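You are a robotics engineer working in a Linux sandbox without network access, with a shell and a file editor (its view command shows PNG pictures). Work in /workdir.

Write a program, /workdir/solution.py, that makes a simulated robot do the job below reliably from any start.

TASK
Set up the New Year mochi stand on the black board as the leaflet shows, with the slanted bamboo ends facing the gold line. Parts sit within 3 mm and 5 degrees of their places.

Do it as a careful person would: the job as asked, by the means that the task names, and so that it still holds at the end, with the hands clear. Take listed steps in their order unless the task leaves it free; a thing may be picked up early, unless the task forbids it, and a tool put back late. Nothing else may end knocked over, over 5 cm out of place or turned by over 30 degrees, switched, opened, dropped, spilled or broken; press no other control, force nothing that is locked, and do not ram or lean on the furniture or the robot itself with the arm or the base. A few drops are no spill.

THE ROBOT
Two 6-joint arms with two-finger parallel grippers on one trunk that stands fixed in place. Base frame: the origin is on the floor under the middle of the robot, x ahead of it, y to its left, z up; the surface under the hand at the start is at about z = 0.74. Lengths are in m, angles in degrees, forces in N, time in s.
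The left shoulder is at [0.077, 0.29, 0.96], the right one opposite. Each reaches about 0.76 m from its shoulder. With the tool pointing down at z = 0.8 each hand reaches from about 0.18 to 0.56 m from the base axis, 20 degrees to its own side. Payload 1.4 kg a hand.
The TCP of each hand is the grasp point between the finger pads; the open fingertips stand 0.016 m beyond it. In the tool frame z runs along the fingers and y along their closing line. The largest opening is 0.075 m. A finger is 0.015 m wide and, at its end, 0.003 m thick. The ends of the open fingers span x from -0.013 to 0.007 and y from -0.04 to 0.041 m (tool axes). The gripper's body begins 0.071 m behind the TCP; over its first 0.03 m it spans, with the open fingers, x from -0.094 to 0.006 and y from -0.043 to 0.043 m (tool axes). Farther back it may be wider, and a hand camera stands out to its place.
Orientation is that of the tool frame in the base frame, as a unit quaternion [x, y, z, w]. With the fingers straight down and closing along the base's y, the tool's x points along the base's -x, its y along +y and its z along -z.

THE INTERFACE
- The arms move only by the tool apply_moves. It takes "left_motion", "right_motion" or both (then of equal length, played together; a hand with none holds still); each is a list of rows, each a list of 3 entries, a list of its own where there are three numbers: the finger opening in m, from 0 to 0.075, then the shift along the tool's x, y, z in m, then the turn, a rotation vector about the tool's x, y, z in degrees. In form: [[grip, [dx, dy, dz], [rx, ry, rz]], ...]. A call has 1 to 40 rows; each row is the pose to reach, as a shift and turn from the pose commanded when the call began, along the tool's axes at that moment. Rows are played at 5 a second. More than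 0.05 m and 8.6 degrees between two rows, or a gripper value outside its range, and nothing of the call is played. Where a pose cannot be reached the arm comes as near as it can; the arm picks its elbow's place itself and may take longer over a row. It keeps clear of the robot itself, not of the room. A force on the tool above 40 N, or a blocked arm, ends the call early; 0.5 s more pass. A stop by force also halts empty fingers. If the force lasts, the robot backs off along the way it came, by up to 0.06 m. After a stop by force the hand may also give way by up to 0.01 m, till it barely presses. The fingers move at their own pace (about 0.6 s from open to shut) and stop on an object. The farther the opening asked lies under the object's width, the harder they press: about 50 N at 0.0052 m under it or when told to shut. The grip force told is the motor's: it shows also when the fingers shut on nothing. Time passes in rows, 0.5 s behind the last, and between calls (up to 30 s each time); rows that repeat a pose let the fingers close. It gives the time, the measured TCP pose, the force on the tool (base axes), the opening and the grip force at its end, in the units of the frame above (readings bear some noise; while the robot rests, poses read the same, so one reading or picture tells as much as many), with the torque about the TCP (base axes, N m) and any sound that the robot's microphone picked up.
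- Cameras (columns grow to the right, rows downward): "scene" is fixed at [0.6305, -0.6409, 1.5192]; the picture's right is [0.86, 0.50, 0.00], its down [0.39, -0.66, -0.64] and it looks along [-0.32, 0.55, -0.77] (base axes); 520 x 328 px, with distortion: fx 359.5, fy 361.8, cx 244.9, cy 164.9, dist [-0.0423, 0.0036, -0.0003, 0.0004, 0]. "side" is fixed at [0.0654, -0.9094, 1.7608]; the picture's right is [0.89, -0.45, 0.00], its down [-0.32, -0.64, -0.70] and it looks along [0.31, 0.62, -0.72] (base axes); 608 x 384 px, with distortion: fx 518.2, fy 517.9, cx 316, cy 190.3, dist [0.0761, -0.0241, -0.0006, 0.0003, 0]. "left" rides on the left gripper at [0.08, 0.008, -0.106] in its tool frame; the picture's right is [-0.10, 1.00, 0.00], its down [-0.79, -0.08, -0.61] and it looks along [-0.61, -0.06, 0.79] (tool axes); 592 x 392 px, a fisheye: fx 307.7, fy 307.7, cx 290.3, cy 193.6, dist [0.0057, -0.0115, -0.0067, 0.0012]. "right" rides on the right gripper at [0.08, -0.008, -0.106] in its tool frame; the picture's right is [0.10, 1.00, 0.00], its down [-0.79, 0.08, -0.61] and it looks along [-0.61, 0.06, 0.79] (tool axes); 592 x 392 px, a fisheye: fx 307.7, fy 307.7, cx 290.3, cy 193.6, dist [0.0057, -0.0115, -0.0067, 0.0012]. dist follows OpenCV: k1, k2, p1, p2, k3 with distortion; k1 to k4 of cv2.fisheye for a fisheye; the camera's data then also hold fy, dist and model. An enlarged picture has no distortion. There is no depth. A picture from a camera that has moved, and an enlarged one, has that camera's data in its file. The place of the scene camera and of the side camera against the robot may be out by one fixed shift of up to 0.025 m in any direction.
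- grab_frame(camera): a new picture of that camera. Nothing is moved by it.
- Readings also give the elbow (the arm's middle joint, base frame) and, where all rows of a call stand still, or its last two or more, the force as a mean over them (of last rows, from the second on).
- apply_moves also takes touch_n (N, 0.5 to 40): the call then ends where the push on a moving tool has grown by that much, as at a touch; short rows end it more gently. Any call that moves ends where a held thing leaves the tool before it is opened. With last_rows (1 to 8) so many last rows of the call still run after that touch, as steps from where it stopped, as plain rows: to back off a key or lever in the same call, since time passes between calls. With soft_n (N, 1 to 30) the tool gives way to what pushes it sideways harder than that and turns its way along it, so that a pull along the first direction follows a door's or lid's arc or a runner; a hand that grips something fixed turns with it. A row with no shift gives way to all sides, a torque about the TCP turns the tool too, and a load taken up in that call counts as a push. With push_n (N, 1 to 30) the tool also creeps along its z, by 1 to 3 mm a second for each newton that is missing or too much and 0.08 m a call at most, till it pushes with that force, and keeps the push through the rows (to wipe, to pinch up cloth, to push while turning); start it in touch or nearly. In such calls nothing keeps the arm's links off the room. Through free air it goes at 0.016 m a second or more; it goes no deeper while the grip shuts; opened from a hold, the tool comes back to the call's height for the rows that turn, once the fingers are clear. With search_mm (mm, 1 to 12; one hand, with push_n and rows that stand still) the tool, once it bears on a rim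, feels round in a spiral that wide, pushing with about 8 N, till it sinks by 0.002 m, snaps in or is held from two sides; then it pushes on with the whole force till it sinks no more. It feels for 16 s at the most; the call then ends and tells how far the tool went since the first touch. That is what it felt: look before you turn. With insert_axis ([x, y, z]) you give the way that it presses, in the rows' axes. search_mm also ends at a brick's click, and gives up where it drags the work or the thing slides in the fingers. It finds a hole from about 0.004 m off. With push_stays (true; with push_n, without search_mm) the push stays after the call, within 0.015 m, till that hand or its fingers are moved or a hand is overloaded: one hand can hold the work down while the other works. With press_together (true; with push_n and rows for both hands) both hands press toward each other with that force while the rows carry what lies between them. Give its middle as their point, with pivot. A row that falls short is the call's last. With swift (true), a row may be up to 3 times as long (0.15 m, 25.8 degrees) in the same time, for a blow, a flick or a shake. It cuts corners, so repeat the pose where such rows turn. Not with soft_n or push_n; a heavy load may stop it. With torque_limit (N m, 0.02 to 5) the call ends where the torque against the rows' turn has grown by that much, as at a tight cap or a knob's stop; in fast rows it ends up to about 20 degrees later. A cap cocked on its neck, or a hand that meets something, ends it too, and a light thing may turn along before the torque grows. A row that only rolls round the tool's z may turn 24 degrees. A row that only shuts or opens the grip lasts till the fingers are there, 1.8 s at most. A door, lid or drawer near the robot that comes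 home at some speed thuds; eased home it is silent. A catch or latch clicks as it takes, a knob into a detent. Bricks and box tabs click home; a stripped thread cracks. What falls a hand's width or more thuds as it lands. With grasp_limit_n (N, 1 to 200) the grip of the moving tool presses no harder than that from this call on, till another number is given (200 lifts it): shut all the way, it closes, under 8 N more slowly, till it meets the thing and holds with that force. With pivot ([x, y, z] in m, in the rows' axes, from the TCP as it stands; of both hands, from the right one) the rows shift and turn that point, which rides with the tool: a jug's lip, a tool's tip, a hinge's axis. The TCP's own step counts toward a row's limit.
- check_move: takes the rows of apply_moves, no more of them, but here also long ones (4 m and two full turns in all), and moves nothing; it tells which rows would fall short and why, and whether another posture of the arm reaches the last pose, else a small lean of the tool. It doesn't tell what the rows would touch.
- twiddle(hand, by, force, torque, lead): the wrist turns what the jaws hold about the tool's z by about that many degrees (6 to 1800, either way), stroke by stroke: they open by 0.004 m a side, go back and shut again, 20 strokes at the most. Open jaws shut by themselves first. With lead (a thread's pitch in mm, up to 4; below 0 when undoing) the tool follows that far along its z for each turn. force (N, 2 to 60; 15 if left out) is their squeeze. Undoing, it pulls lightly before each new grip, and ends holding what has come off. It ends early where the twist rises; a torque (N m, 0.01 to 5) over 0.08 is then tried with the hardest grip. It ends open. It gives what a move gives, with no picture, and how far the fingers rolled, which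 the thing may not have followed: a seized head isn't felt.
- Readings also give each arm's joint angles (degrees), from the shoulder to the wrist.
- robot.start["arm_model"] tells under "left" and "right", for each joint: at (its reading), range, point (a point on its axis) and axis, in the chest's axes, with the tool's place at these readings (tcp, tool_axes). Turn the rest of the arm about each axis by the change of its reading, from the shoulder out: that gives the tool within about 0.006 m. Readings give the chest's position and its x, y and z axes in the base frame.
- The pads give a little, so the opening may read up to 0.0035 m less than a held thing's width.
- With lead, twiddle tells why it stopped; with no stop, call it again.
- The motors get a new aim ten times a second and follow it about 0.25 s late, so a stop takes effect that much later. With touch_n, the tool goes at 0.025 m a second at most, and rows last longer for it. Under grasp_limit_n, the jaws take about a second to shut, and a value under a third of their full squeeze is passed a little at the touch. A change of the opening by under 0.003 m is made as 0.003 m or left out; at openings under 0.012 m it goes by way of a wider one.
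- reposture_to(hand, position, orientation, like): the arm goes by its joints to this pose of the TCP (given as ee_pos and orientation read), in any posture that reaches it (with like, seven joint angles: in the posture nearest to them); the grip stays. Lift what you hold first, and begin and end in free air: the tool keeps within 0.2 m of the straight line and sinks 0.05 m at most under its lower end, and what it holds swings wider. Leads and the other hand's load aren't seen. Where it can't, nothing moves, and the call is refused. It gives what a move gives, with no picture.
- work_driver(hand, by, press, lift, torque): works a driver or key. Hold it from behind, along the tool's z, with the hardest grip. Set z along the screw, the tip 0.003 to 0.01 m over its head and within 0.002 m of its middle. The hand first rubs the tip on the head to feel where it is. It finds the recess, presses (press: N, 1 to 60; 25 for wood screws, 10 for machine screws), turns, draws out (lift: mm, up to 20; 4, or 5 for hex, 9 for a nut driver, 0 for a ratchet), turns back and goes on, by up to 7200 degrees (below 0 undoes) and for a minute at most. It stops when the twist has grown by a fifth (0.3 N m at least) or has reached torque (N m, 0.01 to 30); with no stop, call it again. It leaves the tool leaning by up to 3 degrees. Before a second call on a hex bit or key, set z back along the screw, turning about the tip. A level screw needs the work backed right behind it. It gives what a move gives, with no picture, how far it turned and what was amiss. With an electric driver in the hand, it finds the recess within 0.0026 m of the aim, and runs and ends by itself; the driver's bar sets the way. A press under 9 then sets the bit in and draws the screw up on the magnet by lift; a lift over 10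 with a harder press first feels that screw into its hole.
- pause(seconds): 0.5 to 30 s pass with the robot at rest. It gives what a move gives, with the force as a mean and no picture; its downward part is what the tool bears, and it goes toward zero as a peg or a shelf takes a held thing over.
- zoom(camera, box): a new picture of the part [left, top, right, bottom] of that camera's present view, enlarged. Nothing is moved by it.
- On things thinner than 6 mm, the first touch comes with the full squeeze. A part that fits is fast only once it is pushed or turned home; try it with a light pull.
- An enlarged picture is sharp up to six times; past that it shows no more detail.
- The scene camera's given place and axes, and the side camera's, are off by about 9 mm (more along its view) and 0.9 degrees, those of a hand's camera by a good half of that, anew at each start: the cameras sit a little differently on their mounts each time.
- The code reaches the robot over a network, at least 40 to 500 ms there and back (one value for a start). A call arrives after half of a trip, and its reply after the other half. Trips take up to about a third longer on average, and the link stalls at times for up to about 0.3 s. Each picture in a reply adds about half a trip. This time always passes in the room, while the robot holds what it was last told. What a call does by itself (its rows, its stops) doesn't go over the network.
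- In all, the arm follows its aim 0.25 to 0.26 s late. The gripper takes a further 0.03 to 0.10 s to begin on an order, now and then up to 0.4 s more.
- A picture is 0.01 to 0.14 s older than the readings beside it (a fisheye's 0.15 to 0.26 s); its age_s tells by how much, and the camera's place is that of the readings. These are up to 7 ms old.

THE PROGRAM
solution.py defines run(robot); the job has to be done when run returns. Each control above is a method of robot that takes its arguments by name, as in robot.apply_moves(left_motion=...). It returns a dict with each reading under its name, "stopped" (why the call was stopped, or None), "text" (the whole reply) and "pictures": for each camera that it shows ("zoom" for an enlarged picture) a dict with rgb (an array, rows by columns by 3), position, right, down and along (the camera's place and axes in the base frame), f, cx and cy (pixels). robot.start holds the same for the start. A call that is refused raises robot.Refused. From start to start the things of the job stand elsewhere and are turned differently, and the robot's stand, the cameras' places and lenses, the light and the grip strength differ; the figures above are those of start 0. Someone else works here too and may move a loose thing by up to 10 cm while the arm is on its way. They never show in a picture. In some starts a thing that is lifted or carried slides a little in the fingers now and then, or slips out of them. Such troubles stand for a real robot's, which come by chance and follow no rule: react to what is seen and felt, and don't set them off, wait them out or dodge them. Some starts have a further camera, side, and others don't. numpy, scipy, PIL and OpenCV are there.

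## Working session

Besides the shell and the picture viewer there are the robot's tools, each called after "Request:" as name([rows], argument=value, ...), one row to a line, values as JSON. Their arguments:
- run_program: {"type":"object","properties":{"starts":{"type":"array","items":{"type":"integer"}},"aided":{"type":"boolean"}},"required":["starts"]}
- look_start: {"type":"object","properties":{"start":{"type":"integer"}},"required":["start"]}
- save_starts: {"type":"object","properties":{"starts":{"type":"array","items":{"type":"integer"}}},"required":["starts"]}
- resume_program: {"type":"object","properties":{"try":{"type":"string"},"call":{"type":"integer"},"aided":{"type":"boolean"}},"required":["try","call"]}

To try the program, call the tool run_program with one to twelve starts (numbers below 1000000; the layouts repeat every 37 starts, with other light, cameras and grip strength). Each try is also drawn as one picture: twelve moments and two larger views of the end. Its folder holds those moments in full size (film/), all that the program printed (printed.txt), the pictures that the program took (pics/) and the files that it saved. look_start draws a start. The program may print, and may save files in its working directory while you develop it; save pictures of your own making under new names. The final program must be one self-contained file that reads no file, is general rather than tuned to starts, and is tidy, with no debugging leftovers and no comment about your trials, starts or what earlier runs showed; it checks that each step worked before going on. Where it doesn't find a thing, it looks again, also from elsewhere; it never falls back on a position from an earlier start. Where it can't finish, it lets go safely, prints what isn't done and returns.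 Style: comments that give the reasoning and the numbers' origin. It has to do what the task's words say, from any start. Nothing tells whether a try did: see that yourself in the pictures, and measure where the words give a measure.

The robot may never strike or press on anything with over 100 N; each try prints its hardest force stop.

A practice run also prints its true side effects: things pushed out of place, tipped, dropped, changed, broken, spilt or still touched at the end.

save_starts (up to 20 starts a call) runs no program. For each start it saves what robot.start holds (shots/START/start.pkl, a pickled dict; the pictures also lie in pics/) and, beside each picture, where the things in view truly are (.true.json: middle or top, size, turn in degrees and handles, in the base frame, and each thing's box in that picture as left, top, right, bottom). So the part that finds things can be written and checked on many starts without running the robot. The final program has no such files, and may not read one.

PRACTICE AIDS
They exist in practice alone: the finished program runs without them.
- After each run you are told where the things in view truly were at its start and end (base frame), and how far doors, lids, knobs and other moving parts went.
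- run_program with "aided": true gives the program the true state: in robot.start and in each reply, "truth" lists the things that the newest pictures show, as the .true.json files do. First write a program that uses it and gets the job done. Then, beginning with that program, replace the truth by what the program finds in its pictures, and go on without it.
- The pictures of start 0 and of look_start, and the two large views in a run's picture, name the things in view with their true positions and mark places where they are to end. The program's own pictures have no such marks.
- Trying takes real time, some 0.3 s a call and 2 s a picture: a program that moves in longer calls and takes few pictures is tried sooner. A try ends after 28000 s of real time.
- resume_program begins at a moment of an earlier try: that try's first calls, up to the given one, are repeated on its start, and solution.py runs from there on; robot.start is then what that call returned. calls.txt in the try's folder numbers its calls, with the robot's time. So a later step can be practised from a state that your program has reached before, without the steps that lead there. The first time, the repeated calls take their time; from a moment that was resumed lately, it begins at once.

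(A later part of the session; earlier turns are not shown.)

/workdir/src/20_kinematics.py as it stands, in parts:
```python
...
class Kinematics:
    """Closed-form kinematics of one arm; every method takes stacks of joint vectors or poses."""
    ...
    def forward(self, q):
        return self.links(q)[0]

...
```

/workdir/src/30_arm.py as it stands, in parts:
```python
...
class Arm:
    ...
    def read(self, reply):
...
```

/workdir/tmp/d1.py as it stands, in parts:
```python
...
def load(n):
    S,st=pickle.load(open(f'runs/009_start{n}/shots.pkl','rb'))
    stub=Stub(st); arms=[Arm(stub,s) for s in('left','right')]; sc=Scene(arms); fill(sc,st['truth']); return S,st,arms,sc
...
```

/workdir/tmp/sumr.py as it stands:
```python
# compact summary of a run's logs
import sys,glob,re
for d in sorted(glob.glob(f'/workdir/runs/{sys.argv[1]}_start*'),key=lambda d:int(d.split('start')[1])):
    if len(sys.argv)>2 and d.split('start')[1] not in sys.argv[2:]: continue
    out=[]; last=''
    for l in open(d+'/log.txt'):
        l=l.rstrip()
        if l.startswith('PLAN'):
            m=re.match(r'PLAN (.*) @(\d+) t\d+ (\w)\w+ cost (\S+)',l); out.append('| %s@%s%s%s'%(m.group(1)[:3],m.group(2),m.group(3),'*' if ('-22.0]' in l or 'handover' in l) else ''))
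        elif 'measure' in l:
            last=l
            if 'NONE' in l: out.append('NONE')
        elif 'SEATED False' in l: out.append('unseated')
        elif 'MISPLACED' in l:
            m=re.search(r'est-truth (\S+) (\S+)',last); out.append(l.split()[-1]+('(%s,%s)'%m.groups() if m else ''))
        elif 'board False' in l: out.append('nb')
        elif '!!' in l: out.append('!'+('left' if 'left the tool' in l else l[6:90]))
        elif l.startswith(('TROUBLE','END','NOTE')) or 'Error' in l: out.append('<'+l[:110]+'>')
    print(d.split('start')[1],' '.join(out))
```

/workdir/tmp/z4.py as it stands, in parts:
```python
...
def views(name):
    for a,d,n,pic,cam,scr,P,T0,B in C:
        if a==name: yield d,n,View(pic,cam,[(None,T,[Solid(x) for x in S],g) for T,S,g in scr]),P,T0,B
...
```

Request:
run_program(starts=[148,149,150,151,152,153,156,157], aided=true)

```text
start 148: the program ran to its end; ended at 761 s after 476 calls; force stops 0; side effects: none; picture: runs/037_start148/film.png
truly, at the start (base frame, m): wooden pedestal middle [0.487, 0.238, 0.764], turned 9.0 degrees; offering dish middle [0.378, 0.134, 0.753], turned -95.0 degrees; large round mochi middle [0.345, -0.281, 0.751], turned -64.0 degrees; small round mochi middle [0.45, -0.319, 0.749], turned 103.0 degrees; little orange middle [0.328, -0.056, 0.752], turned 90.0 degrees; paper fan middle [0.547, -0.341, 0.827], turned -122.0 degrees; bamboo posy middle [0.321, 0.301, 0.791], turned -132.0 degrees; bamboo posy middle [0.348, -0.434, 0.791], turned -126.0 degrees; lacquer board middle [0.458, -0.095, 0.756], turned -90.0 degrees; wooden pusher middle [0.442, 0.515, 0.768], turned 90.0 degrees; stone holder middle [0.548, -0.341, 0.757], turned -122.0 degrees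; teacup lid middle [0.32, -0.74, 0.755], turned 90.0 degrees; thumb nut middle [0.352, 0.535, 0.749], turned 90.0 degrees
truly, at the end (base frame, m): wooden pedestal middle [0.452, -0.095, 0.786], turned 0.0 degrees; offering dish middle [0.451, -0.096, 0.815], turned -180.0 degrees; large round mochi middle [0.453, -0.096, 0.825], turned -98.0 degrees; small round mochi middle [0.452, -0.096, 0.846], turned -166.0 degrees; little orange middle [0.452, -0.096, 0.868], turned -90.0 degrees; paper fan middle [0.52, -0.095, 0.825], turned -90.0 degrees; bamboo posy middle [0.451, 0.003, 0.806], turned -90.0 degrees; bamboo posy middle [0.451, -0.193, 0.806], turned -90.0 degrees; thumb nut middle [0.352, 0.535, 0.749], turned 90.0 degrees; thumb nut middle [0.352, 0.615, 0.749], turned 90.0 degrees; wooden pusher middle [0.442, 0.515, 0.768], turned 90.0 degrees; wooden pusher middle [0.442, 0.6, 0.768], turned 90.0 degrees; teacup lid middle [0.32, -0.74, 0.755], turned 90.0 degrees; wooden pusher middle [0.522, 0.565, 0.768], turned 90.0 degrees; blue teacup middle [0.29, -0.85, 0.773], turned 90.0 degrees; stone holder middle [0.548, -0.341, 0.757], turned -122.0 degrees
The mochi stand is set up.

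start 149: the program ran to its end; ended at 490 s after 262 calls; force stops 0; side effects: none; picture: runs/037_start149/film.png
truly, at the start (base frame, m): wooden pedestal middle [0.379, 0.03, 0.764], turned 28.0 degrees; offering dish middle [0.535, 0.331, 0.753], turned 95.0 degrees; large round mochi middle [0.506, -0.322, 0.751], turned -127.0 degrees; small round mochi middle [0.472, -0.138, 0.749], turned -167.0 degrees; little orange middle [0.35, 0.127, 0.752], turned 64.0 degrees; paper fan middle [0.583, -0.207, 0.827], turned -90.0 degrees; bamboo posy middle [0.408, 0.388, 0.791], turned 28.0 degrees; bamboo posy middle [0.377, -0.094, 0.791], turned -167.0 degrees; teacup lid middle [0.37, -0.59, 0.755], turned 90.0 degrees; lacquer board middle [0.508, 0.055, 0.756], turned -90.0 degrees; blue teacup middle [0.34, -0.7, 0.773], turned 90.0 degrees; wooden saucer middle [0.47, -0.68, 0.748], turned 90.0 degrees; stone holder middle [0.584, -0.207, 0.757], turned -90.0 degrees
truly, at the end (base frame, m): wooden pedestal middle [0.502, 0.055, 0.786], turned 0.0 degrees; offering dish middle [0.501, 0.055, 0.815], turned 0.0 degrees; large round mochi middle [0.501, 0.056, 0.825], turned -108.0 degrees; small round mochi middle [0.501, 0.055, 0.846], turned 175.0 degrees; little orange middle [0.501, 0.054, 0.868], turned -89.0 degrees; paper fan middle [0.568, 0.055, 0.825], turned -90.0 degrees; bamboo posy middle [0.501, 0.153, 0.806], turned -89.0 degrees; bamboo posy middle [0.501, -0.044, 0.806], turned -91.0 degrees; teacup lid middle [0.37, -0.59, 0.755], turned 90.0 degrees; blue teacup middle [0.34, -0.7, 0.773], turned 90.0 degrees; thumb nut middle [0.402, 0.685, 0.749], turned 90.0 degrees; wooden pusher middle [0.492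, 0.665, 0.768], turned 90.0 degrees; wooden saucer middle [0.47, -0.68, 0.748], turned 90.0 degrees; thumb nut middle [0.402, 0.765, 0.749], turned 90.0 degrees; wooden pusher middle [0.492, 0.75, 0.768], turned 90.0 degrees
The mochi stand is set up.

start 150: the program ran to its end; ended at 281 s after 103 calls; force stops 0; side effects: ny large on the floor; picture: runs/037_start150/film.png
truly, at the start (base frame, m): wooden pedestal middle [0.414, 0.216, 0.764], turned 93.0 degrees; offering dish middle [0.543, 0.242, 0.753], turned 86.0 degrees; large round mochi middle [0.354, -0.107, 0.751], turned -61.0 degrees; small round mochi middle [0.388, -0.354, 0.749], turned 46.0 degrees; little orange middle [0.363, 0.053, 0.752], turned -117.0 degrees; paper fan middle [0.526, -0.325, 0.827], turned -96.0 degrees; bamboo posy middle [0.5, 0.365, 0.791], turned 110.0 degrees; bamboo posy middle [0.467, -0.446, 0.791], turned 104.0 degrees; lacquer board middle [0.508, -0.045, 0.756], turned -90.0 degrees; wooden pusher middle [0.492, 0.565, 0.768], turned 90.0 degrees; thumb nut middle [0.402, 0.585, 0.749], turned 90.0 degrees; stone holder middle [0.528, -0.325, 0.757], turned -96.0 degrees; wooden pusher middle [0.492, 0.65, 0.768], turned 90.0 degrees; wooden pusher middle [0.572, 0.615, 0.768], turned 90.0 degrees; thumb nut middle [0.402, 0.665, 0.749], turned 90.0 degrees
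truly, at the end (base frame, m): wooden pedestal middle [0.502, -0.044, 0.786], turned 90.0 degrees; offering dish middle [0.502, -0.044, 0.815], turned 0.0 degrees; large round mochi middle [0.242, 0.133, 0.011], turned 153.0 degrees; small round mochi middle [0.388, -0.354, 0.749], turned 46.0 degrees; little orange middle [0.363, 0.053, 0.752], turned -117.0 degrees; paper fan middle [0.526, -0.325, 0.827], turned -96.0 degrees; bamboo posy middle [0.5, 0.365, 0.791], turned 110.0 degrees; bamboo posy middle [0.467, -0.446, 0.791], turned 104.0 degrees; thumb nut middle [0.402, 0.585, 0.749], turned 90.0 degrees; thumb nut middle [0.402, 0.665, 0.749], turned 90.0 degrees; teacup lid middle [0.37, -0.69, 0.755], turned 90.0 degrees; wooden pusher middle [0.492, 0.565, 0.768], turned 90.0 degrees; wooden pusher middle [0.492, 0.65, 0.768], turned 90.0 degrees; blue teacup middle [0.34, -0.8, 0.773], turned 90.0 degrees; wooden pusher middle [0.572, 0.615, 0.768], turned 90.0 degrees; wooden saucer middle [0.47, -0.78, 0.748], turned 90.0 degrees
not in its place: large mochi, small mochi, orange, fan, posy, posy; not finished: no grip takes the large mochi toward its place

start 151: the program ran to its end; ended at 592 s after 338 calls; force stops 0; side effects: none; picture: runs/037_start151/film.png
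truly, at the start (base frame, m): wooden pedestal middle [0.399, 0.427, 0.764], turned 128.0 degrees; offering dish middle [0.565, 0.303, 0.753], turned -111.0 degrees; large round mochi middle [0.35, -0.227, 0.751], turned 178.0 degrees; small round mochi middle [0.606, -0.316, 0.749], turned 107.0 degrees; little orange middle [0.314, 0.037, 0.752], turned -41.0 degrees; paper fan middle [0.493, -0.302, 0.827], turned -117.0 degrees; bamboo posy middle [0.389, 0.219, 0.791], turned -6.0 degrees; bamboo posy middle [0.316, -0.107, 0.791], turned 9.0 degrees; lacquer board middle [0.458, 0.005, 0.756], turned -90.0 degrees; stone holder middle [0.494, -0.303, 0.757], turned -117.0 degrees; wooden pusher middle [0.442, 0.615, 0.768], turned 90.0 degrees; thumb nut middle [0.352, 0.635, 0.749], turned 90.0 degrees
truly, at the end (base frame, m): wooden pedestal middle [0.452, 0.005, 0.786], turned 90.0 degrees; offering dish middle [0.451, 0.005, 0.815], turned -90.0 degrees; large round mochi middle [0.453, 0.007, 0.825], turned -147.0 degrees; small round mochi middle [0.453, 0.006, 0.846], turned 123.0 degrees; little orange middle [0.452, 0.004, 0.868], turned -92.0 degrees; paper fan middle [0.518, 0.005, 0.825], turned -86.0 degrees; bamboo posy middle [0.451, 0.103, 0.806], turned -89.0 degrees; bamboo posy middle [0.451, -0.093, 0.806], turned -89.0 degrees; teacup lid middle [0.32, -0.64, 0.755], turned 90.0 degrees; thumb nut middle [0.352, 0.635, 0.749], turned 90.0 degrees; blue teacup middle [0.29, -0.75, 0.773], turned 90.0 degrees; wooden pusher middle [0.442, 0.615, 0.768], turned 90.0 degrees; thumb nut middle [0.352, 0.715, 0.749], turned 90.0 degrees; wooden pusher middle [0.442, 0.7, 0.768], turned 90.0 degrees; wooden saucer middle [0.42, -0.73,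 0.748], turned 90.0 degrees; wooden pusher middle [0.522, 0.665, 0.768], turned 90.0 degrees
The mochi stand is set up.

start 152: the program ran to its end; ended at 354 s after 198 calls; force stops 0; side effects: none; picture: runs/037_start152/film.png
truly, at the start (base frame, m): wooden pedestal middle [0.339, 0.121, 0.764], turned 131.0 degrees; offering dish middle [0.563, 0.184, 0.753], turned 42.0 degrees; large round mochi middle [0.378, -0.321, 0.751], turned -11.0 degrees; small round mochi middle [0.317, -0.033, 0.749], turned -17.0 degrees; little orange middle [0.487, -0.447, 0.752], turned -113.0 degrees; paper fan middle [0.486, -0.358, 0.827], turned -55.0 degrees; bamboo posy middle [0.436, 0.199, 0.791], turned 154.0 degrees; bamboo posy middle [0.36, -0.456, 0.791], turned -20.0 degrees; lacquer board middle [0.458, -0.095, 0.756], turned -90.0 degrees; stone holder middle [0.487, -0.357, 0.757], turned -55.0 degrees; mochi stand leaflet middle [0.717, -0.127, 0.873], turned -95.0 degrees
truly, at the end (base frame, m): wooden pedestal middle [0.452, -0.095, 0.786], turned 90.0 degrees; offering dish middle [0.451, -0.094, 0.815], turned 0.0 degrees; large round mochi middle [0.451, -0.095, 0.825], turned 78.0 degrees; small round mochi middle [0.45, -0.095, 0.846], turned -60.0 degrees; little orange middle [0.452, -0.097, 0.868], turned -89.0 degrees; paper fan middle [0.487, -0.358, 0.827], turned -54.0 degrees; bamboo posy middle [0.436, 0.199, 0.791], turned 154.0 degrees; bamboo posy middle [0.36, -0.456, 0.791], turned -20.0 degrees; thumb nut middle [0.352, 0.535, 0.749], turned 90.0 degrees; thumb nut middle [0.352, 0.615, 0.749], turned 90.0 degrees; wooden pusher middle [0.442, 0.515, 0.768], turned 90.0 degrees; teacup lid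 middle [0.32, -0.74, 0.755], turned 90.0 degrees; wooden pusher middle [0.442, 0.6, 0.768], turned 90.0 degrees; stone holder middle [0.488, -0.357, 0.757], turned -55.0 degrees; wooden pusher middle [0.522, 0.565, 0.768], turned 90.0 degrees; blue teacup middle [0.29, -0.85, 0.773], turned 90.0 degrees
not in its place: fan, posy, posy; not finished: no grip takes the fan toward its place

start 153: the program ran to its end; ended at 750 s after 365 calls; force stops 0; side effects: none; picture: runs/037_start153/film.png
truly, at the start (base frame, m): wooden pedestal middle [0.417, 0.002, 0.764], turned 52.0 degrees; offering dish middle [0.597, 0.229, 0.753], turned 51.0 degrees; large round mochi middle [0.454, -0.361, 0.751], turned 30.0 degrees; small round mochi middle [0.562, -0.477, 0.749], turned -130.0 degrees; little orange middle [0.459, -0.281, 0.752], turned 52.0 degrees; paper fan middle [0.696, -0.369, 0.827], turned -104.0 degrees; bamboo posy middle [0.482, 0.144, 0.791], turned -139.0 degrees; bamboo posy middle [0.598, -0.304, 0.791], turned 64.0 degrees; thumb nut middle [0.452, 0.535, 0.749], turned 90.0 degrees; teacup lid middle [0.42, -0.74, 0.755], turned 90.0 degrees; wooden pusher middle [0.542, 0.515, 0.768], turned 90.0 degrees; thumb nut middle [0.452, 0.615, 0.749], turned 90.0 degrees; blue teacup middle [0.39, -0.85, 0.773], turned 90.0 degrees; wooden pusher middle [0.542, 0.6, 0.768], turned 90.0 degrees; wooden saucer middle [0.52, -0.83, 0.748], turned 90.0 degrees; wooden pusher middle [0.622, 0.565, 0.768], turned 90.0 degrees
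truly, at the end (base frame, m): wooden pedestal middle [0.552, -0.095, 0.786], turned 0.0 degrees; offering dish middle [0.551, -0.094, 0.815], turned 90.0 degrees; large round mochi middle [0.553, -0.095, 0.825], turned -21.0 degrees; small round mochi middle [0.554, -0.095, 0.846], turned -75.0 degrees; little orange middle [0.553, -0.096, 0.868], turned -88.0 degrees; paper fan middle [0.618, -0.095, 0.825], turned -87.0 degrees; bamboo posy middle [0.551, 0.004, 0.806], turned -91.0 degrees; bamboo posy middle [0.551, -0.193, 0.806], turned -90.0 degrees; thumb nut middle [0.452, 0.535, 0.749], turned 90.0 degrees; thumb nut middle [0.452, 0.615, 0.749], turned 90.0 degrees; teacup lid middle [0.42, -0.74, 0.755], turned 90.0 degrees; wooden pusher middle [0.542, 0.515, 0.768], turned 90.0 degrees; wooden pusher middle [0.542, 0.6, 0.768], turned 90.0 degrees; blue teacup middle [0.39, -0.85, 0.773], turned 90.0 degrees
The mochi stand is set up.

start 156: the program ran to its end; ended at 527 s after 251 calls; force stops 0; side effects: none; picture: runs/037_start156/film.png
truly, at the start (base frame, m): wooden pedestal middle [0.319, 0.114, 0.764], turned -100.0 degrees; offering dish middle [0.408, 0.253, 0.753], turned -31.0 degrees; large round mochi middle [0.575, -0.459, 0.751], turned 112.0 degrees; small round mochi middle [0.353, -0.506, 0.749], turned -24.0 degrees; little orange middle [0.419, -0.272, 0.752], turned -72.0 degrees; paper fan middle [0.491, -0.342, 0.827], turned -108.0 degrees; bamboo posy middle [0.567, 0.289, 0.791], turned 54.0 degrees; bamboo posy middle [0.334, -0.288, 0.791], turned 126.0 degrees; stone holder middle [0.493, -0.342, 0.757], turned -108.0 degrees; lacquer board middle [0.458, -0.095, 0.756], turned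 -90.0 degrees; mochi stand leaflet middle [0.722, -0.059, 0.873], turned -92.0 degrees
truly, at the end (base frame, m): wooden pedestal middle [0.452, -0.095, 0.786], turned 180.0 degrees; offering dish middle [0.451, -0.094, 0.815], turned 0.0 degrees; large round mochi middle [0.453, -0.095, 0.825], turned 109.0 degrees; small round mochi middle [0.452, -0.095, 0.846], turned 104.0 degrees; little orange middle [0.453, -0.095, 0.868], turned -90.0 degrees; paper fan middle [0.52, -0.095, 0.825], turned -90.0 degrees; bamboo posy middle [0.452, 0.004, 0.806], turned -90.0 degrees; bamboo posy middle [0.452, -0.193, 0.806], turned -91.0 degrees; thumb nut middle [0.352, 0.535, 0.749], turned 90.0 degrees; thumb nut middle [0.352, 0.615, 0.749], turned 90.0 degrees; wooden pusher middle [0.442, 0.515, 0.768], turned 90.0 degrees; wooden pusher middle [0.442, 0.6, 0.768], turned 90.0 degrees; teacup lid middle [0.32, -0.74, 0.755], turned 90.0 degrees; wooden pusher middle [0.522, 0.565, 0.768], turned 90.0 degrees; stone holder middle [0.493, -0.342, 0.757], turned -108.0 degrees; blue teacup middle [0.29, -0.85, 0.773], turned 90.0 degrees
The mochi stand is set up.

start 157: the program ran to its end; ended at 837 s after 464 calls; force stops 0; side effects: none; picture: runs/037_start157/film.png
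truly, at the start (base frame, m): wooden pedestal middle [0.343, 0.33, 0.764], turned 171.0 degrees; offering dish middle [0.512, 0.289, 0.753], turned 136.0 degrees; large round mochi middle [0.324, 0.047, 0.751], turned 98.0 degrees; small round mochi middle [0.41, -0.329, 0.749], turned 54.0 degrees; little orange middle [0.447, -0.408, 0.752], turned -58.0 degrees; paper fan middle [0.529, -0.24, 0.827], turned -101.0 degrees; bamboo posy middle [0.319, 0.129, 0.791], turned -75.0 degrees; bamboo posy middle [0.306, -0.426, 0.791], turned 50.0 degrees; teacup lid middle [0.32, -0.69, 0.755], turned 90.0 degrees; lacquer board middle [0.458, -0.045, 0.756], turned -90.0 degrees; blue teacup middle [0.29, -0.8, 0.773], turned 90.0 degrees; stone holder middle [0.531, -0.24, 0.757], turned -101.0 degrees; wooden pusher middle [0.442, 0.565, 0.768], turned 90.0 degrees; wooden saucer middle [0.42, -0.78, 0.748], turned 90.0 degrees; thumb nut middle [0.352, 0.585, 0.749], turned 90.0 degrees
truly, at the end (base frame, m): wooden pedestal middle [0.452, -0.045, 0.786], turned 90.0 degrees; offering dish middle [0.451, -0.045, 0.815], turned 90.0 degrees; large round mochi middle [0.453, -0.045, 0.825], turned 44.0 degrees; small round mochi middle [0.453, -0.045, 0.846], turned 144.0 degrees; little orange middle [0.452, -0.046, 0.868], turned -89.0 degrees; paper fan middle [0.518, -0.045, 0.825], turned -87.0 degrees; bamboo posy middle [0.451, -0.144, 0.806], turned -90.0 degrees; bamboo posy middle [0.451, 0.053, 0.806], turned -91.0 degrees; thumb nut middle [0.352, 0.585, 0.749], turned 90.0 degrees; thumb nut middle [0.352, 0.665, 0.749], turned 90.0 degrees; teacup lid middle [0.32, -0.69, 0.755], turned 90.0 degrees; wooden pusher middle [0.442, 0.565, 0.768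], turned 90.0 degrees; wooden pusher middle [0.442, 0.65, 0.768], turned 90.0 degrees; blue teacup middle [0.29, -0.8, 0.773], turned 90.0 degrees; wooden pusher middle [0.522, 0.615, 0.768], turned 90.0 degrees; wooden saucer middle [0.42, -0.78, 0.748], turned 90.0 degrees
The mochi stand is set up.
```

```bash
cd /workdir && export PYTHONPATH=$PYTHONPATH:/workdir/tmp && python3 tmp/sumr.py 037 | cut -c1-1500
```

```text
148 | ped@20l 0.18(0.1,0.5) | dis@44r NONE <TROUBLE @48 t97 the dish isn't where it was> | dis@52r 0.49(0.1,0.5) | lar@77r | lar@92r 0.37(-1.7,0.3) | sma@104r 0.51(-1.3,-0.5) | ora@124r 0.43(-0.3,-0.3) | fan@145r NONE <TROUBLE @159 t294 the fan or its place doesn't show as it should> | fan@159r NONE <TROUBLE @166 t309 the fan or its place doesn't show as it should> | fan@166r* | fan@182l 1.41(0.1,0.3) <NOTE steady> 0.89(-0.3,0.2) <NOTE steady> 1.23(0.6,0.1) <NOTE steady> 0.82(-0.0,0.1) | fan@307r 1.24(0.6,0.5) <NOTE steady> 1.01(0.3,0.6) <NOTE steady> 0.44(0.3,0.5) | pos@400l 0.24(0.3,0.0) | pos@422r 0.47(-0.3,-0.4) 0.23(0.7,0.2) 0.23(0.7,0.2) 0.46(0.7,0.2) 0.46(0.7,0.2) 0.47(0.7,0.2) 0.47(0.7,0.2) 0.40(0.7,0.2) 0.40(0.7,0.2) 0.27(0.7,0.2) 0.27(0.7,0.2) 0.78(0.7,0.2) 0.78(0.7,0.2) 0.35(0.7,0.2) 0.35(0.7,0.2) 0.17(0.7,0.2) 0.17(0.7,0.2) <END @476 t761 cpu 65>
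149 | ped@20l 0.23(0.0,0.7) | dis@46l 0.24(0.6,0.5) | lar@68r 0.56(-0.4,-0.1) | sma@92r 0.56(0.2,0.0) | ora@115l 0.28(0.3,1.3) | fan@137r* | fan@162l 0.11(-0.1,-0.0) | pos@188r 0.38(0.2,0.2) | pos@211l | pos@215l 0.42(0.4,1.0) 0.36(0.4,1.3) 0.36(0.4,1.3) 0.34(0.4,1.3) 0.34(0.4,1.3) 0.77(0.4,1.3) 0.77(0.4,1.3) 0.51(0.4,1.3) 0.51(0.4,1.3) 0.32(0.4,1.3) 0.32(0.4,1.3) 0.17(0.4,1.3) 0.17(0.4,1.3) 0.27(0.4,1.3) 0.27(0.4,1.3) 0.52(0.4,1.3) 0.52(0.4,1.3) <END @262 t490 cpu 43>
150 | ped@20l 0.28(0.3,-0.2) | dis@49l 0.34(1.2,-0.0) | lar@69r !81 heard: thud <TROUBLE @84 t191 the large mochi has slipped out of the fingers> | lar@90r NONE <TROUBLE @94 t225 the large mochi isn't where it was> | lar@97l <TROUBLE @101 t248 no grip takes the large mochi toward its place> <TROUBLE @101 t248 no grip takes the large mochi toward its place> <TROUBLE @101 t248 no grip takes the large mochi toward its place> <TROUBLE @101 t248 no grip takes the large mochi toward its place> <TROUBLE @101 t248 no grip takes the large mochi toward its place> <TROUBLE @102 t257 no grip takes the large mochi toward its place> <TROUBLE @102 t257 no grip takes the large mochi toward its place> <TROUBLE @102 t257 no grip takes the large mochi toward its place> <TROUBLE @102 t257 no grip takes the large mochi toward its place> <TROUBLE @102 t257 no grip takes the large mochi toward its place> <TROUBLE @102 t257 no grip takes the large mochi toward its place> <TROUBLE @102 t257 no grip takes the large mochi toward its place> <TROUBLE @102 t257 no grip takes the large mochi toward its place> <TROUBLE @102 t257 no grip takes the large mochi toward its place> <TROUBLE @102 t257 no grip takes the large mochi toward its place> <TROUBLE @102 t257 no grip takes the large mochi toward its place> <TROUBLE @102 t257 no grip takes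 the large mochi toward its place> <TROUBLE @102 t257 no grip takes the large mochi toward its place> <TROUBLE @102 t257 no grip takes the large mochi toward its place> <T
151 | ped@20l 0.09(0.3,0.1) | dis@45l 0.25(0.6,0.2) | lar@68r 0.63(-0.2,0.7) | sma@110r 0.61(-0.9,-0.7) | ora@133r 0.69(-0.3,0.1) | ora@154l 0.75(1.2,-0.2) | ora@173l 0.46(0.7,0.4) | fan@193r 1.04(-0.4,0.7) <NOTE steady> 0.03(-0.3,0.6) | pos@263l 0.25(0.6,-0.2) | pos@287r 0.43(-0.1,0.7) 0.27(0.8,0.9) 0.27(0.8,0.9) 0.34(0.8,0.9) 0.34(0.8,0.9) 0.95(0.8,0.9) 0.95(0.8,0.9) 0.68(0.8,0.9) 0.68(0.8,0.9) 0.29(0.8,0.9) 0.29(0.8,0.9) 0.07(0.8,0.9) 0.07(0.8,0.9) 0.40(0.8,0.9) 0.40(0.8,0.9) 0.36(0.8,0.9) 0.36(0.8,0.9) <END @338 t592 cpu 47>
152 | ped@20r 0.03(0.0,-0.1) | dis@44l 0.54(0.5,0.4) | lar@70r 0.57(-0.4,0.7) | sma@109r 0.62(-0.2,0.6) | ora@132r 1.09(0.2,1.8) | ora@148r 0.55(0.3,1.8) | fan@164r <TROUBLE @178 t303 no grip takes the fan toward its place> <TROUBLE @178 t303 no grip takes the fan toward its place> <TROUBLE @178 t303 no grip takes the fan toward its place> <TROUBLE @178 t303 no grip takes the fan toward its place> <TROUBLE @178 t303 no grip takes the fan toward its place> <TROUBLE @178 t303 no grip takes the fan toward its place> <END @198 t354 cpu 37>
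153 | ped@38r 0.15(0.4,-0.2) | dis@61l 0.49(0.4,-0.2) | lar@91r 0.25(-0.9,0.5) | sma@117r 0.46(-1.4,-0.5) | ora@136r 0.88(0.3,-0.4) | ora@159r 0.47(-0.3,-0.2) | fan@179r* | fan@201l 1.45(0.1,0.8) <NOTE steady> nb nb 0.32(1.6,1.1) | pos@272r* | pos@295r 0.54(-0.4,-0.8) | pos@315l 0.45(0.1,0.1) 0.27(1.5,-0.9) 0.27(1.5,-0.9) 0.43(1.5,-0.9) 0.43(1.5,-0.9) 0.65(1.5,-0.9) 0.65(1.5,-0.9) 0.74(1.5,-0.9) 0.74(1.5,-0.9) 0.80(1.5,-0.9) 0.80(1.5,-0.9) 0.09(1.5,-0.9) 0.09(1.5,-0.9) 0.48(1.5,-0.9) 0.48(1.5,-0.9) 0.37(1.5,-0.9) 0.37(1.5,-0.9) <END @365 t750 cpu 54>
156 | ped@20r 0.05(-0.0,0.0) | dis@47l 0.35(0.4,0.8) | lar@76r 0.59(-0.0,-0.1) | sma@103r 0.48(-0.4,-0.4) | ora@123r 0.42(-0.2,0.4) | fan@143r 0.44(0.0,0.7) | pos@176l 0.47(-0.2,0.4) | pos@203r 0.17(-0.1,-0.5) 0.29(1.3,-1.2) 0.29(1.3,-1.2) 0.31(1.3,-1.2) 0.31(1.3,-1.2) 0.88(1.3,-1.2) 0.88(1.3,-1.2) 0.49(1.3,-1.2) 0.49(1.3,-1.2) 0.80(1.3,-1.2) 0.80(1.3,-1.2) 0.71(1.3,-1.2) 0.71(1.3,-1.2) 0.55(1.3,-1.2) 0.55(1.3,-1.2) 0.59(1.3,-1.2) 0.59(1.3,-1.2) <END @251 t527 cpu 41>
157 | ped@20l 0.22(0.6,0.0) | dis@48l 0.47(1.2,1.3) | lar@72r 0.26(-0.6,0.7) | sma@95r 0.29(-0.4,0.5) | ora@128r 0.24(0.7,1.3) | fan@151r NONE | fan@158r 1.31(0.6,1.8) | fan@193l 1.14(1.6,1.7) <NOTE steady> 0.97(0.7,1.3) <NOTE steady> 0.80(0.1,1.4) | fan@294l 0.83(1.2,1.2) <NOTE steady> 0.21(0.4,1.3) | pos@372r 0.46(0.2,-0.1) | pos@399r* | pos@416l 0.42(0.4,1.0) 0.42(0.3,2.1) 0.42(0.3,2.1) 0.39(0.3,2.1) 0.39(0.3,2.1) 0.63(0.3,2.1) 0.63(0.3,2.1) 0.71(0.3,2.1) 0.71(0.3,2.1) 0.51(0.3,2.1) 0.51(0.3,2.1) 0.27(0.3,2.1) 0.27(0.3,2.1) 0.31(0.3,2.1) 0.31(0.3,2.1) 0.76(0.3,2.1) 0.76(0.3,2.1) <END @464 t837 cpu 60>
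```

```bash
cd /workdir && sed -n '/PLAN large/,$p' runs/037_start150/log.txt | cut -c1-170 | head -40; echo; sed -n '/PLAN fan/,$p' runs/037_start152/log.txt | cut -c1-170 | head -40;  tail -22 runs/037_start152/log.txt | cut -c1-170
```

```text
PLAN large mochi @69 t153 right cost 1.0 30/39  > 29/55 goal [0.0, 1.0, 52.0] 
  measure large mochi @73 t168 q0.93 n138 [-0.7 3.3 2.9 | 0.4 -0.4 0.0] est-truth 0.5 0.5 z-0.1 yaw 0.0 lean 0.5/0
  approach @74 t174 [0.9 0.6 1.4 | 0.1 -0.2 -0.3]
  measure large mochi @76 t174 q0.99 n125 [-0.2 -0.0 0.0 | -0.1 0.2 0.0] est-truth 0.4 0.5 z-0.0 yaw 0.0 lean 0.3/0
  grip @77 t176 62.0 -> 60.9 mm 0.1 N
  grip @78 t180 0.0 -> 50.8 mm 2.7 N
  grip @79 t181 0.0 -> 50.8 mm 2.0 N
   !! stopped 81 stopped in row 10 (right hand): the held thing left the tool; the commanded pose is now the measured one
   !! 81 heard: thud
  await @84 t191 0.0 mm 25.1 N
  feels False 0.0 mm 25.1 N
TROUBLE @84 t191 the large mochi has slipped out of the fingers
  feels False 0.0 mm 25.1 N
  find large mochi 1 q0.53 n78 (0.491 -0.043 -0) est-truth 248.3 -181.1 z813.3 yaw 0.0 lean 3.7/180
  find large mochi 1 q0.83 n53 (0.506 -0.051 2) est-truth 263.0 -189.2 z813.1 yaw 0.0 lean 2.2/180
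PLAN large mochi @90 t209 right cost 1.1 28/46  > 29/55 goal [0.0, 1.0, 52.0] 
  board True q0.92 n134 seen [-0.0 0.4 0.1 | 0.0 -0.0 -0.1] drift [-0.6 -0.8 -0.3 | -0.3 0.7 -0.0]
  measure large mochi @94 t225 q0.26 n96 NONE
TROUBLE @94 t225 the large mochi isn't where it was
  find large mochi 1 q0.88 n79 (0.510 -0.025 -4) est-truth 266.5 -163.4 z813.5 yaw 0.0 lean 7.9/180
PLAN large mochi @97 t233 left cost 1.4 47/71  > 40/63 goal [0.0, 1.0, 52.0] 
  board True q1.00 n131 seen [0.1 0.2 0.0 | -0.0 0.0 -0.1] drift [-0.6 0.3 0.8 | 0.0 0.3 -0.0]
  measure large mochi @101 t248 q0.60 n75 [-6.4 0.9 -4.9 | 7.3 1.8 0.6] est-truth 260.4 -163.9 z808.7 yaw 0.0 lean 4.9/180
TROUBLE @101 t248 no grip takes the large mochi toward its place
TROUBLE @101 t248 no grip takes the large mochi toward its place
TROUBLE @101 t248 no grip takes the large mochi toward its place
TROUBLE @101 t248 no grip takes the large mochi toward its place
TROUBLE @101 t248 no grip takes the large mochi toward its place
TROUBLE @102 t257 no grip takes the large mochi toward its place
TROUBLE @102 t257 no grip takes the large mochi toward its place
TROUBLE @102 t257 no grip takes the large mochi toward its place
TROUBLE @102 t257 no grip takes the large mochi toward its place
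TROUBLE @102 t257 no grip takes the large mochi toward its place
TROUBLE @102 t257 no grip takes the large mochi toward its place
TROUBLE @102 t257 no grip takes the large mochi toward its place
TROUBLE @102 t257 no grip takes the large mochi toward its place
TROUBLE @102 t257 no grip takes the large mochi toward its place
TROUBLE @102 t257 no grip takes the large mochi toward its place
TROUBLE @102 t257 no grip takes the large mochi toward its place
TROUBLE @102 t257 no grip takes the large mochi toward its place

PLAN fan @164 t280 right cost 1.4 0/24  > 0/6 goal [66.0, 0.0, -16.0] 
  measure fan @167 t285 q0.81 n388 [2.1 0.7 0.2 | 0.3 -0.8 -0.6] est-truth 2.3 0.5 z-0.7 yaw 0.4 lean 1.3/1
  approach @168 t290 [-0.0 -0.9 -0.8 | -0.4 0.1 -0.0]
  measure fan @170 t290 q0.77 n390 [-1.0 -0.6 0.3 | -0.2 0.0 -0.1] est-truth 1.4 0.0 z-0.4 yaw 0.3 lean 1.2/1
  grip @171 t292 0.0 -> 2.0 mm 54.2 N
  watch @174 t303 left face 0.57
  measure fan @178 t303 q0.82 n350 [2.2 -10.2 -0.3 | -0.6 -0.9 -1.3] est-truth 6.3 -7.1 z1.2 yaw -1.0 lean 4.9/4
TROUBLE @178 t303 no grip takes the fan toward its place
TROUBLE @178 t303 no grip takes the fan toward its place
TROUBLE @178 t303 no grip takes the fan toward its place
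TROUBLE @178 t303 no grip takes the fan toward its place
TROUBLE @178 t303 no grip takes the fan toward its place
TROUBLE @178 t303 no grip takes the fan toward its place
  approach @181 t318 [0.8 -1.0 1.1 | -0.3 -0.2 0.2]
  over [-38.0 -262.5 35.4 | -0.3 -0.1 35.4]
  press @182 t321 [-39.3 -261.7 30.6 | -0.6 -0.4 35.3]
  stir @183 t326 [-39.6 -261.3 31.0 | -0.2 0.2 35.3]
  stir @184 t332 [-39.8 -261.7 31.3 | -0.4 0.1 35.3]
  measure fan @186 t332 q0.90 n162 [-2.8 -0.0 -7.0 | -2.2 -0.3 1.0] est-truth 2.8 -1.5 z-1.0 yaw -0.7 lean 2.6/3
  measure fan @189 t335 q0.83 n169 [-0.1 0.2 1.5 | -0.2 -0.2 0.0] est-truth 2.7 -0.6 z-2.3 yaw -0.4 lean 0.6/1
  approach @190 t338 [0.2 -0.2 -0.8 | -0.0 0.0 -0.1]
  over [-39.0 -261.2 33.4 | -0.0 0.0 35.2]
  press @191 t341 [-38.9 -260.8 21.2 | 0.1 -0.1 35.1]
  press @192 t345 [-38.4 -260.6 -2.2 | 0.2 0.3 35.5]
  measure fan @194 t345 q0.83 n142 [-0.1 0.3 2.8 | -0.3 -0.3 0.2] est-truth 1.5 -0.4 z-0.6 yaw -0.3 lean 0.2/0
  SEATED [0.7 0.5 -0.6 | -0.2 0.0 0.4]
  grip @196 t348 23.0 -> 23.1 mm 0.0 N
END @198 t354 cpu 37
  measure fan @178 t303 q0.82 n350 [2.2 -10.2 -0.3 | -0.6 -0.9 -1.3] est-truth 6.3 -7.1 z1.2 yaw -1.0 lean 4.9/4
TROUBLE @178 t303 no grip takes the fan toward its place
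TROUBLE @178 t303 no grip takes the fan toward its place
TROUBLE @178 t303 no grip takes the fan toward its place
TROUBLE @178 t303 no grip takes the fan toward its place
TROUBLE @178 t303 no grip takes the fan toward its place
TROUBLE @178 t303 no grip takes the fan toward its place
  approach @181 t318 [0.8 -1.0 1.1 | -0.3 -0.2 0.2]
  over [-38.0 -262.5 35.4 | -0.3 -0.1 35.4]
  press @182 t321 [-39.3 -261.7 30.6 | -0.6 -0.4 35.3]
  stir @183 t326 [-39.6 -261.3 31.0 | -0.2 0.2 35.3]
  stir @184 t332 [-39.8 -261.7 31.3 | -0.4 0.1 35.3]
  measure fan @186 t332 q0.90 n162 [-2.8 -0.0 -7.0 | -2.2 -0.3 1.0] est-truth 2.8 -1.5 z-1.0 yaw -0.7 lean 2.6/3
  measure fan @189 t335 q0.83 n169 [-0.1 0.2 1.5 | -0.2 -0.2 0.0] est-truth 2.7 -0.6 z-2.3 yaw -0.4 lean 0.6/1
  approach @190 t338 [0.2 -0.2 -0.8 | -0.0 0.0 -0.1]
  over [-39.0 -261.2 33.4 | -0.0 0.0 35.2]
  press @191 t341 [-38.9 -260.8 21.2 | 0.1 -0.1 35.1]
  press @192 t345 [-38.4 -260.6 -2.2 | 0.2 0.3 35.5]
  measure fan @194 t345 q0.83 n142 [-0.1 0.3 2.8 | -0.3 -0.3 0.2] est-truth 1.5 -0.4 z-0.6 yaw -0.3 lean 0.2/0
  SEATED [0.7 0.5 -0.6 | -0.2 0.0 0.4]
  grip @196 t348 23.0 -> 23.1 mm 0.0 N
END @198 t354 cpu 37
```

View /workdir/runs/037_start150/film.png

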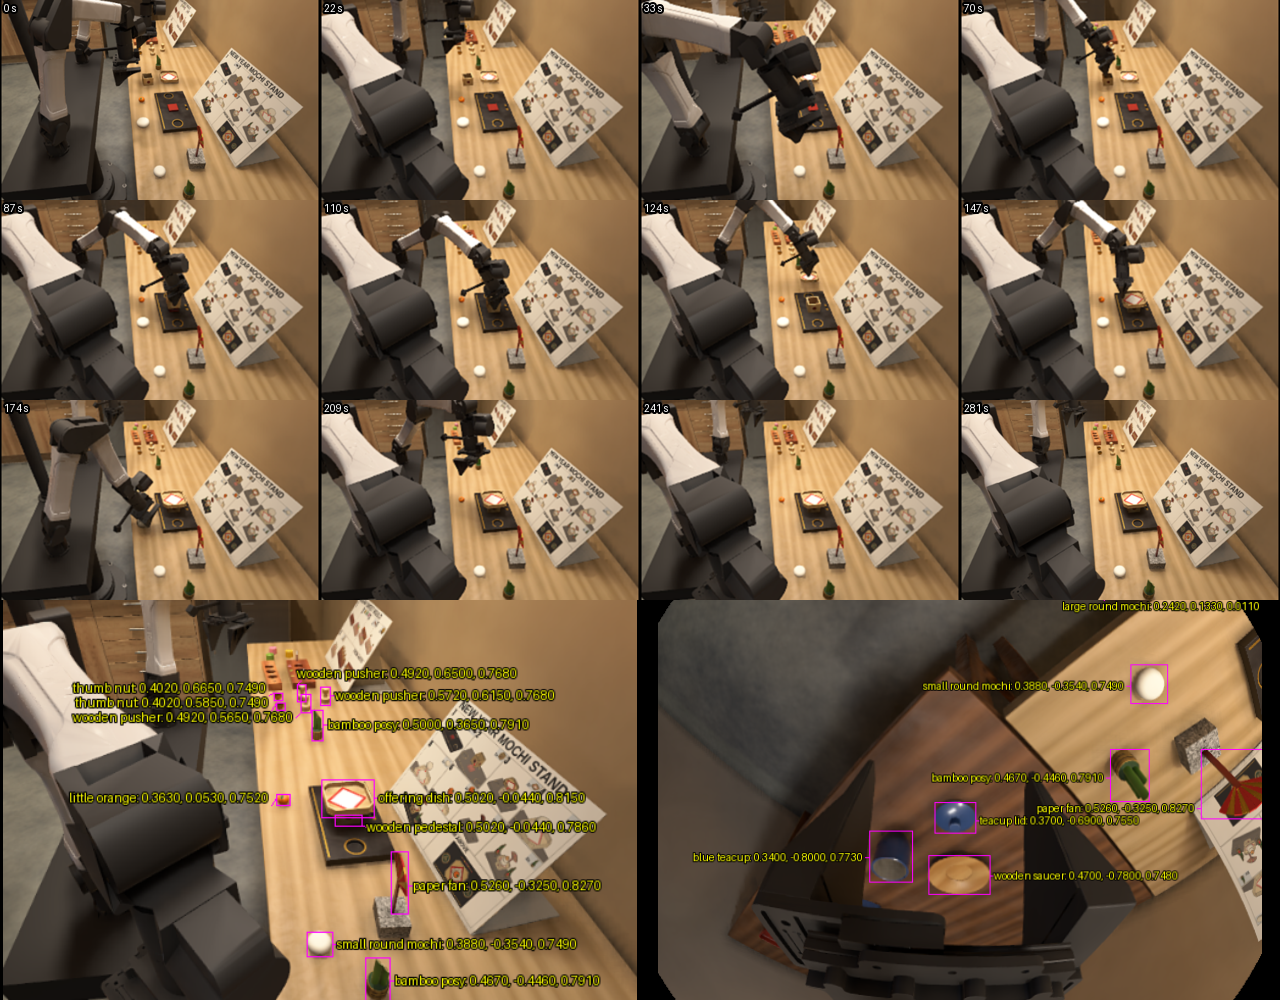

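```bash
cd /workdir && export PYTHONPATH=$PYTHONPATH:/workdir/tmp; python3 - <<'EOF'
import re
txt=open('runs/037_start150/calls_text.txt').read().split('--- ')[1:]
for n in range(77,85):
    t=txt[n-1]; h=t.split('\n')[0][:130]
    g=lambda k:(re.search('right_'+k+r': (.*)',t) or [0,''])[1]
    print(h,(re.search(r'time_s: (.*)',t) or [0,''])[1],g('ee_pos'),g('gripper_width'),g('grasp_force'))
EOF
cat > tmp/h12.py <<'EOF'
# path of the tool in a move
import sys,pickle,glob,numpy as np
exec(''.join(open(f).read() for f in sorted(glob.glob('src/*.py'))))
np.set_printoptions(precision=3,suppress=True,linewidth=200)
d=sys.argv[1]; a=int(sys.argv[2])
V,start=pickle.load(open(d+'/views.pkl','rb')); M=pickle.load(open(d+'/moves.pkl','rb'))
K={s:Kinematics(start,s) for s in('left','right')}
for m in M:
    if m['n']+1==a:
        P=K[m['side']].forward(m['path'])[:,:3,3]
        for i,p in enumerate(P): print(i+1,p,'%.0f mm/s'%(np.linalg.norm(p-P[max(i-1,0)])*5e3))
EOF
python3 tmp/h12.py runs/037_start150 81
```

```text
77 apply_moves right_motion=2 rows, last [0.062, 0.0, -0.0, 0.0, -0.0, 0.0, 0.0] grasp_limit_n=2.5 176.5 [0.3518, -0.11, 0.7576] 0.0609 0.1
78 apply_moves right_motion=10 rows, last [0.0, 0.0, -0.0, 0.0, -0.0, 0.0, 0.0] 179.8 [0.3522, -0.1096, 0.7575] 0.0508 2.7
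79 apply_moves right_motion=1 rows, last [0.0, 0.0, -0.0, 0.0, -0.0, 0.0, 0.0] grasp_limit_n=1 180.9 [0.3522, -0.1095, 0.7575] 0.0508 2.0
80 apply_moves right_motion=7 rows, last [0.0, -0.0235, -0.0007, -0.0372, 0.115, -0.9449, -0.0547] 183.4 [0.3507, -0.1108, 0.7878] 0.0508 2.2
81 apply_moves right_motion=16 rows, last [0.0, -0.1522, -0.0541, 0.0372, 18.7388, 2.8028, 32.1442] 187.1 [0.4556, -0.072, 0.8923] 0.0302 0.1
82 apply_moves right_motion=2 rows, last [0.0, -0.0, -0.0, 0.0, 0.0, -0.0, -0.0] 188.4 [0.4556, -0.0722, 0.8923] 0.0104 0.0
83 apply_moves right_motion=2 rows, last [0.0, -0.0, -0.0, 0.0, 0.0, -0.0, -0.0] 189.7 [0.4556, -0.0723, 0.8923] 0.0 25.5
84 apply_moves right_motion=2 rows, last [0.0, -0.0, -0.0, 0.0, 0.0, -0.0, -0.0] 190.9 [0.4555, -0.0723, 0.8922] 0.0 25.1
1 [ 0.357 -0.104  0.793] 0 mm/s
2 [ 0.367 -0.101  0.803] 72 mm/s
3 [ 0.377 -0.097  0.817] 88 mm/s
4 [ 0.388 -0.093  0.833] 101 mm/s
5 [ 0.399 -0.09   0.852] 111 mm/s
6 [ 0.409 -0.087  0.873] 118 mm/s
7 [ 0.418 -0.086  0.896] 122 mm/s
8 [ 0.43  -0.081  0.908] 87 mm/s
9 [ 0.449 -0.07   0.896] 126 mm/s
10 [ 0.466 -0.06   0.883] 117 mm/s
11 [ 0.48  -0.051  0.871] 105 mm/s
12 [ 0.491 -0.045  0.859] 88 mm/s
13 [ 0.499 -0.04   0.85 ] 66 mm/s
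```

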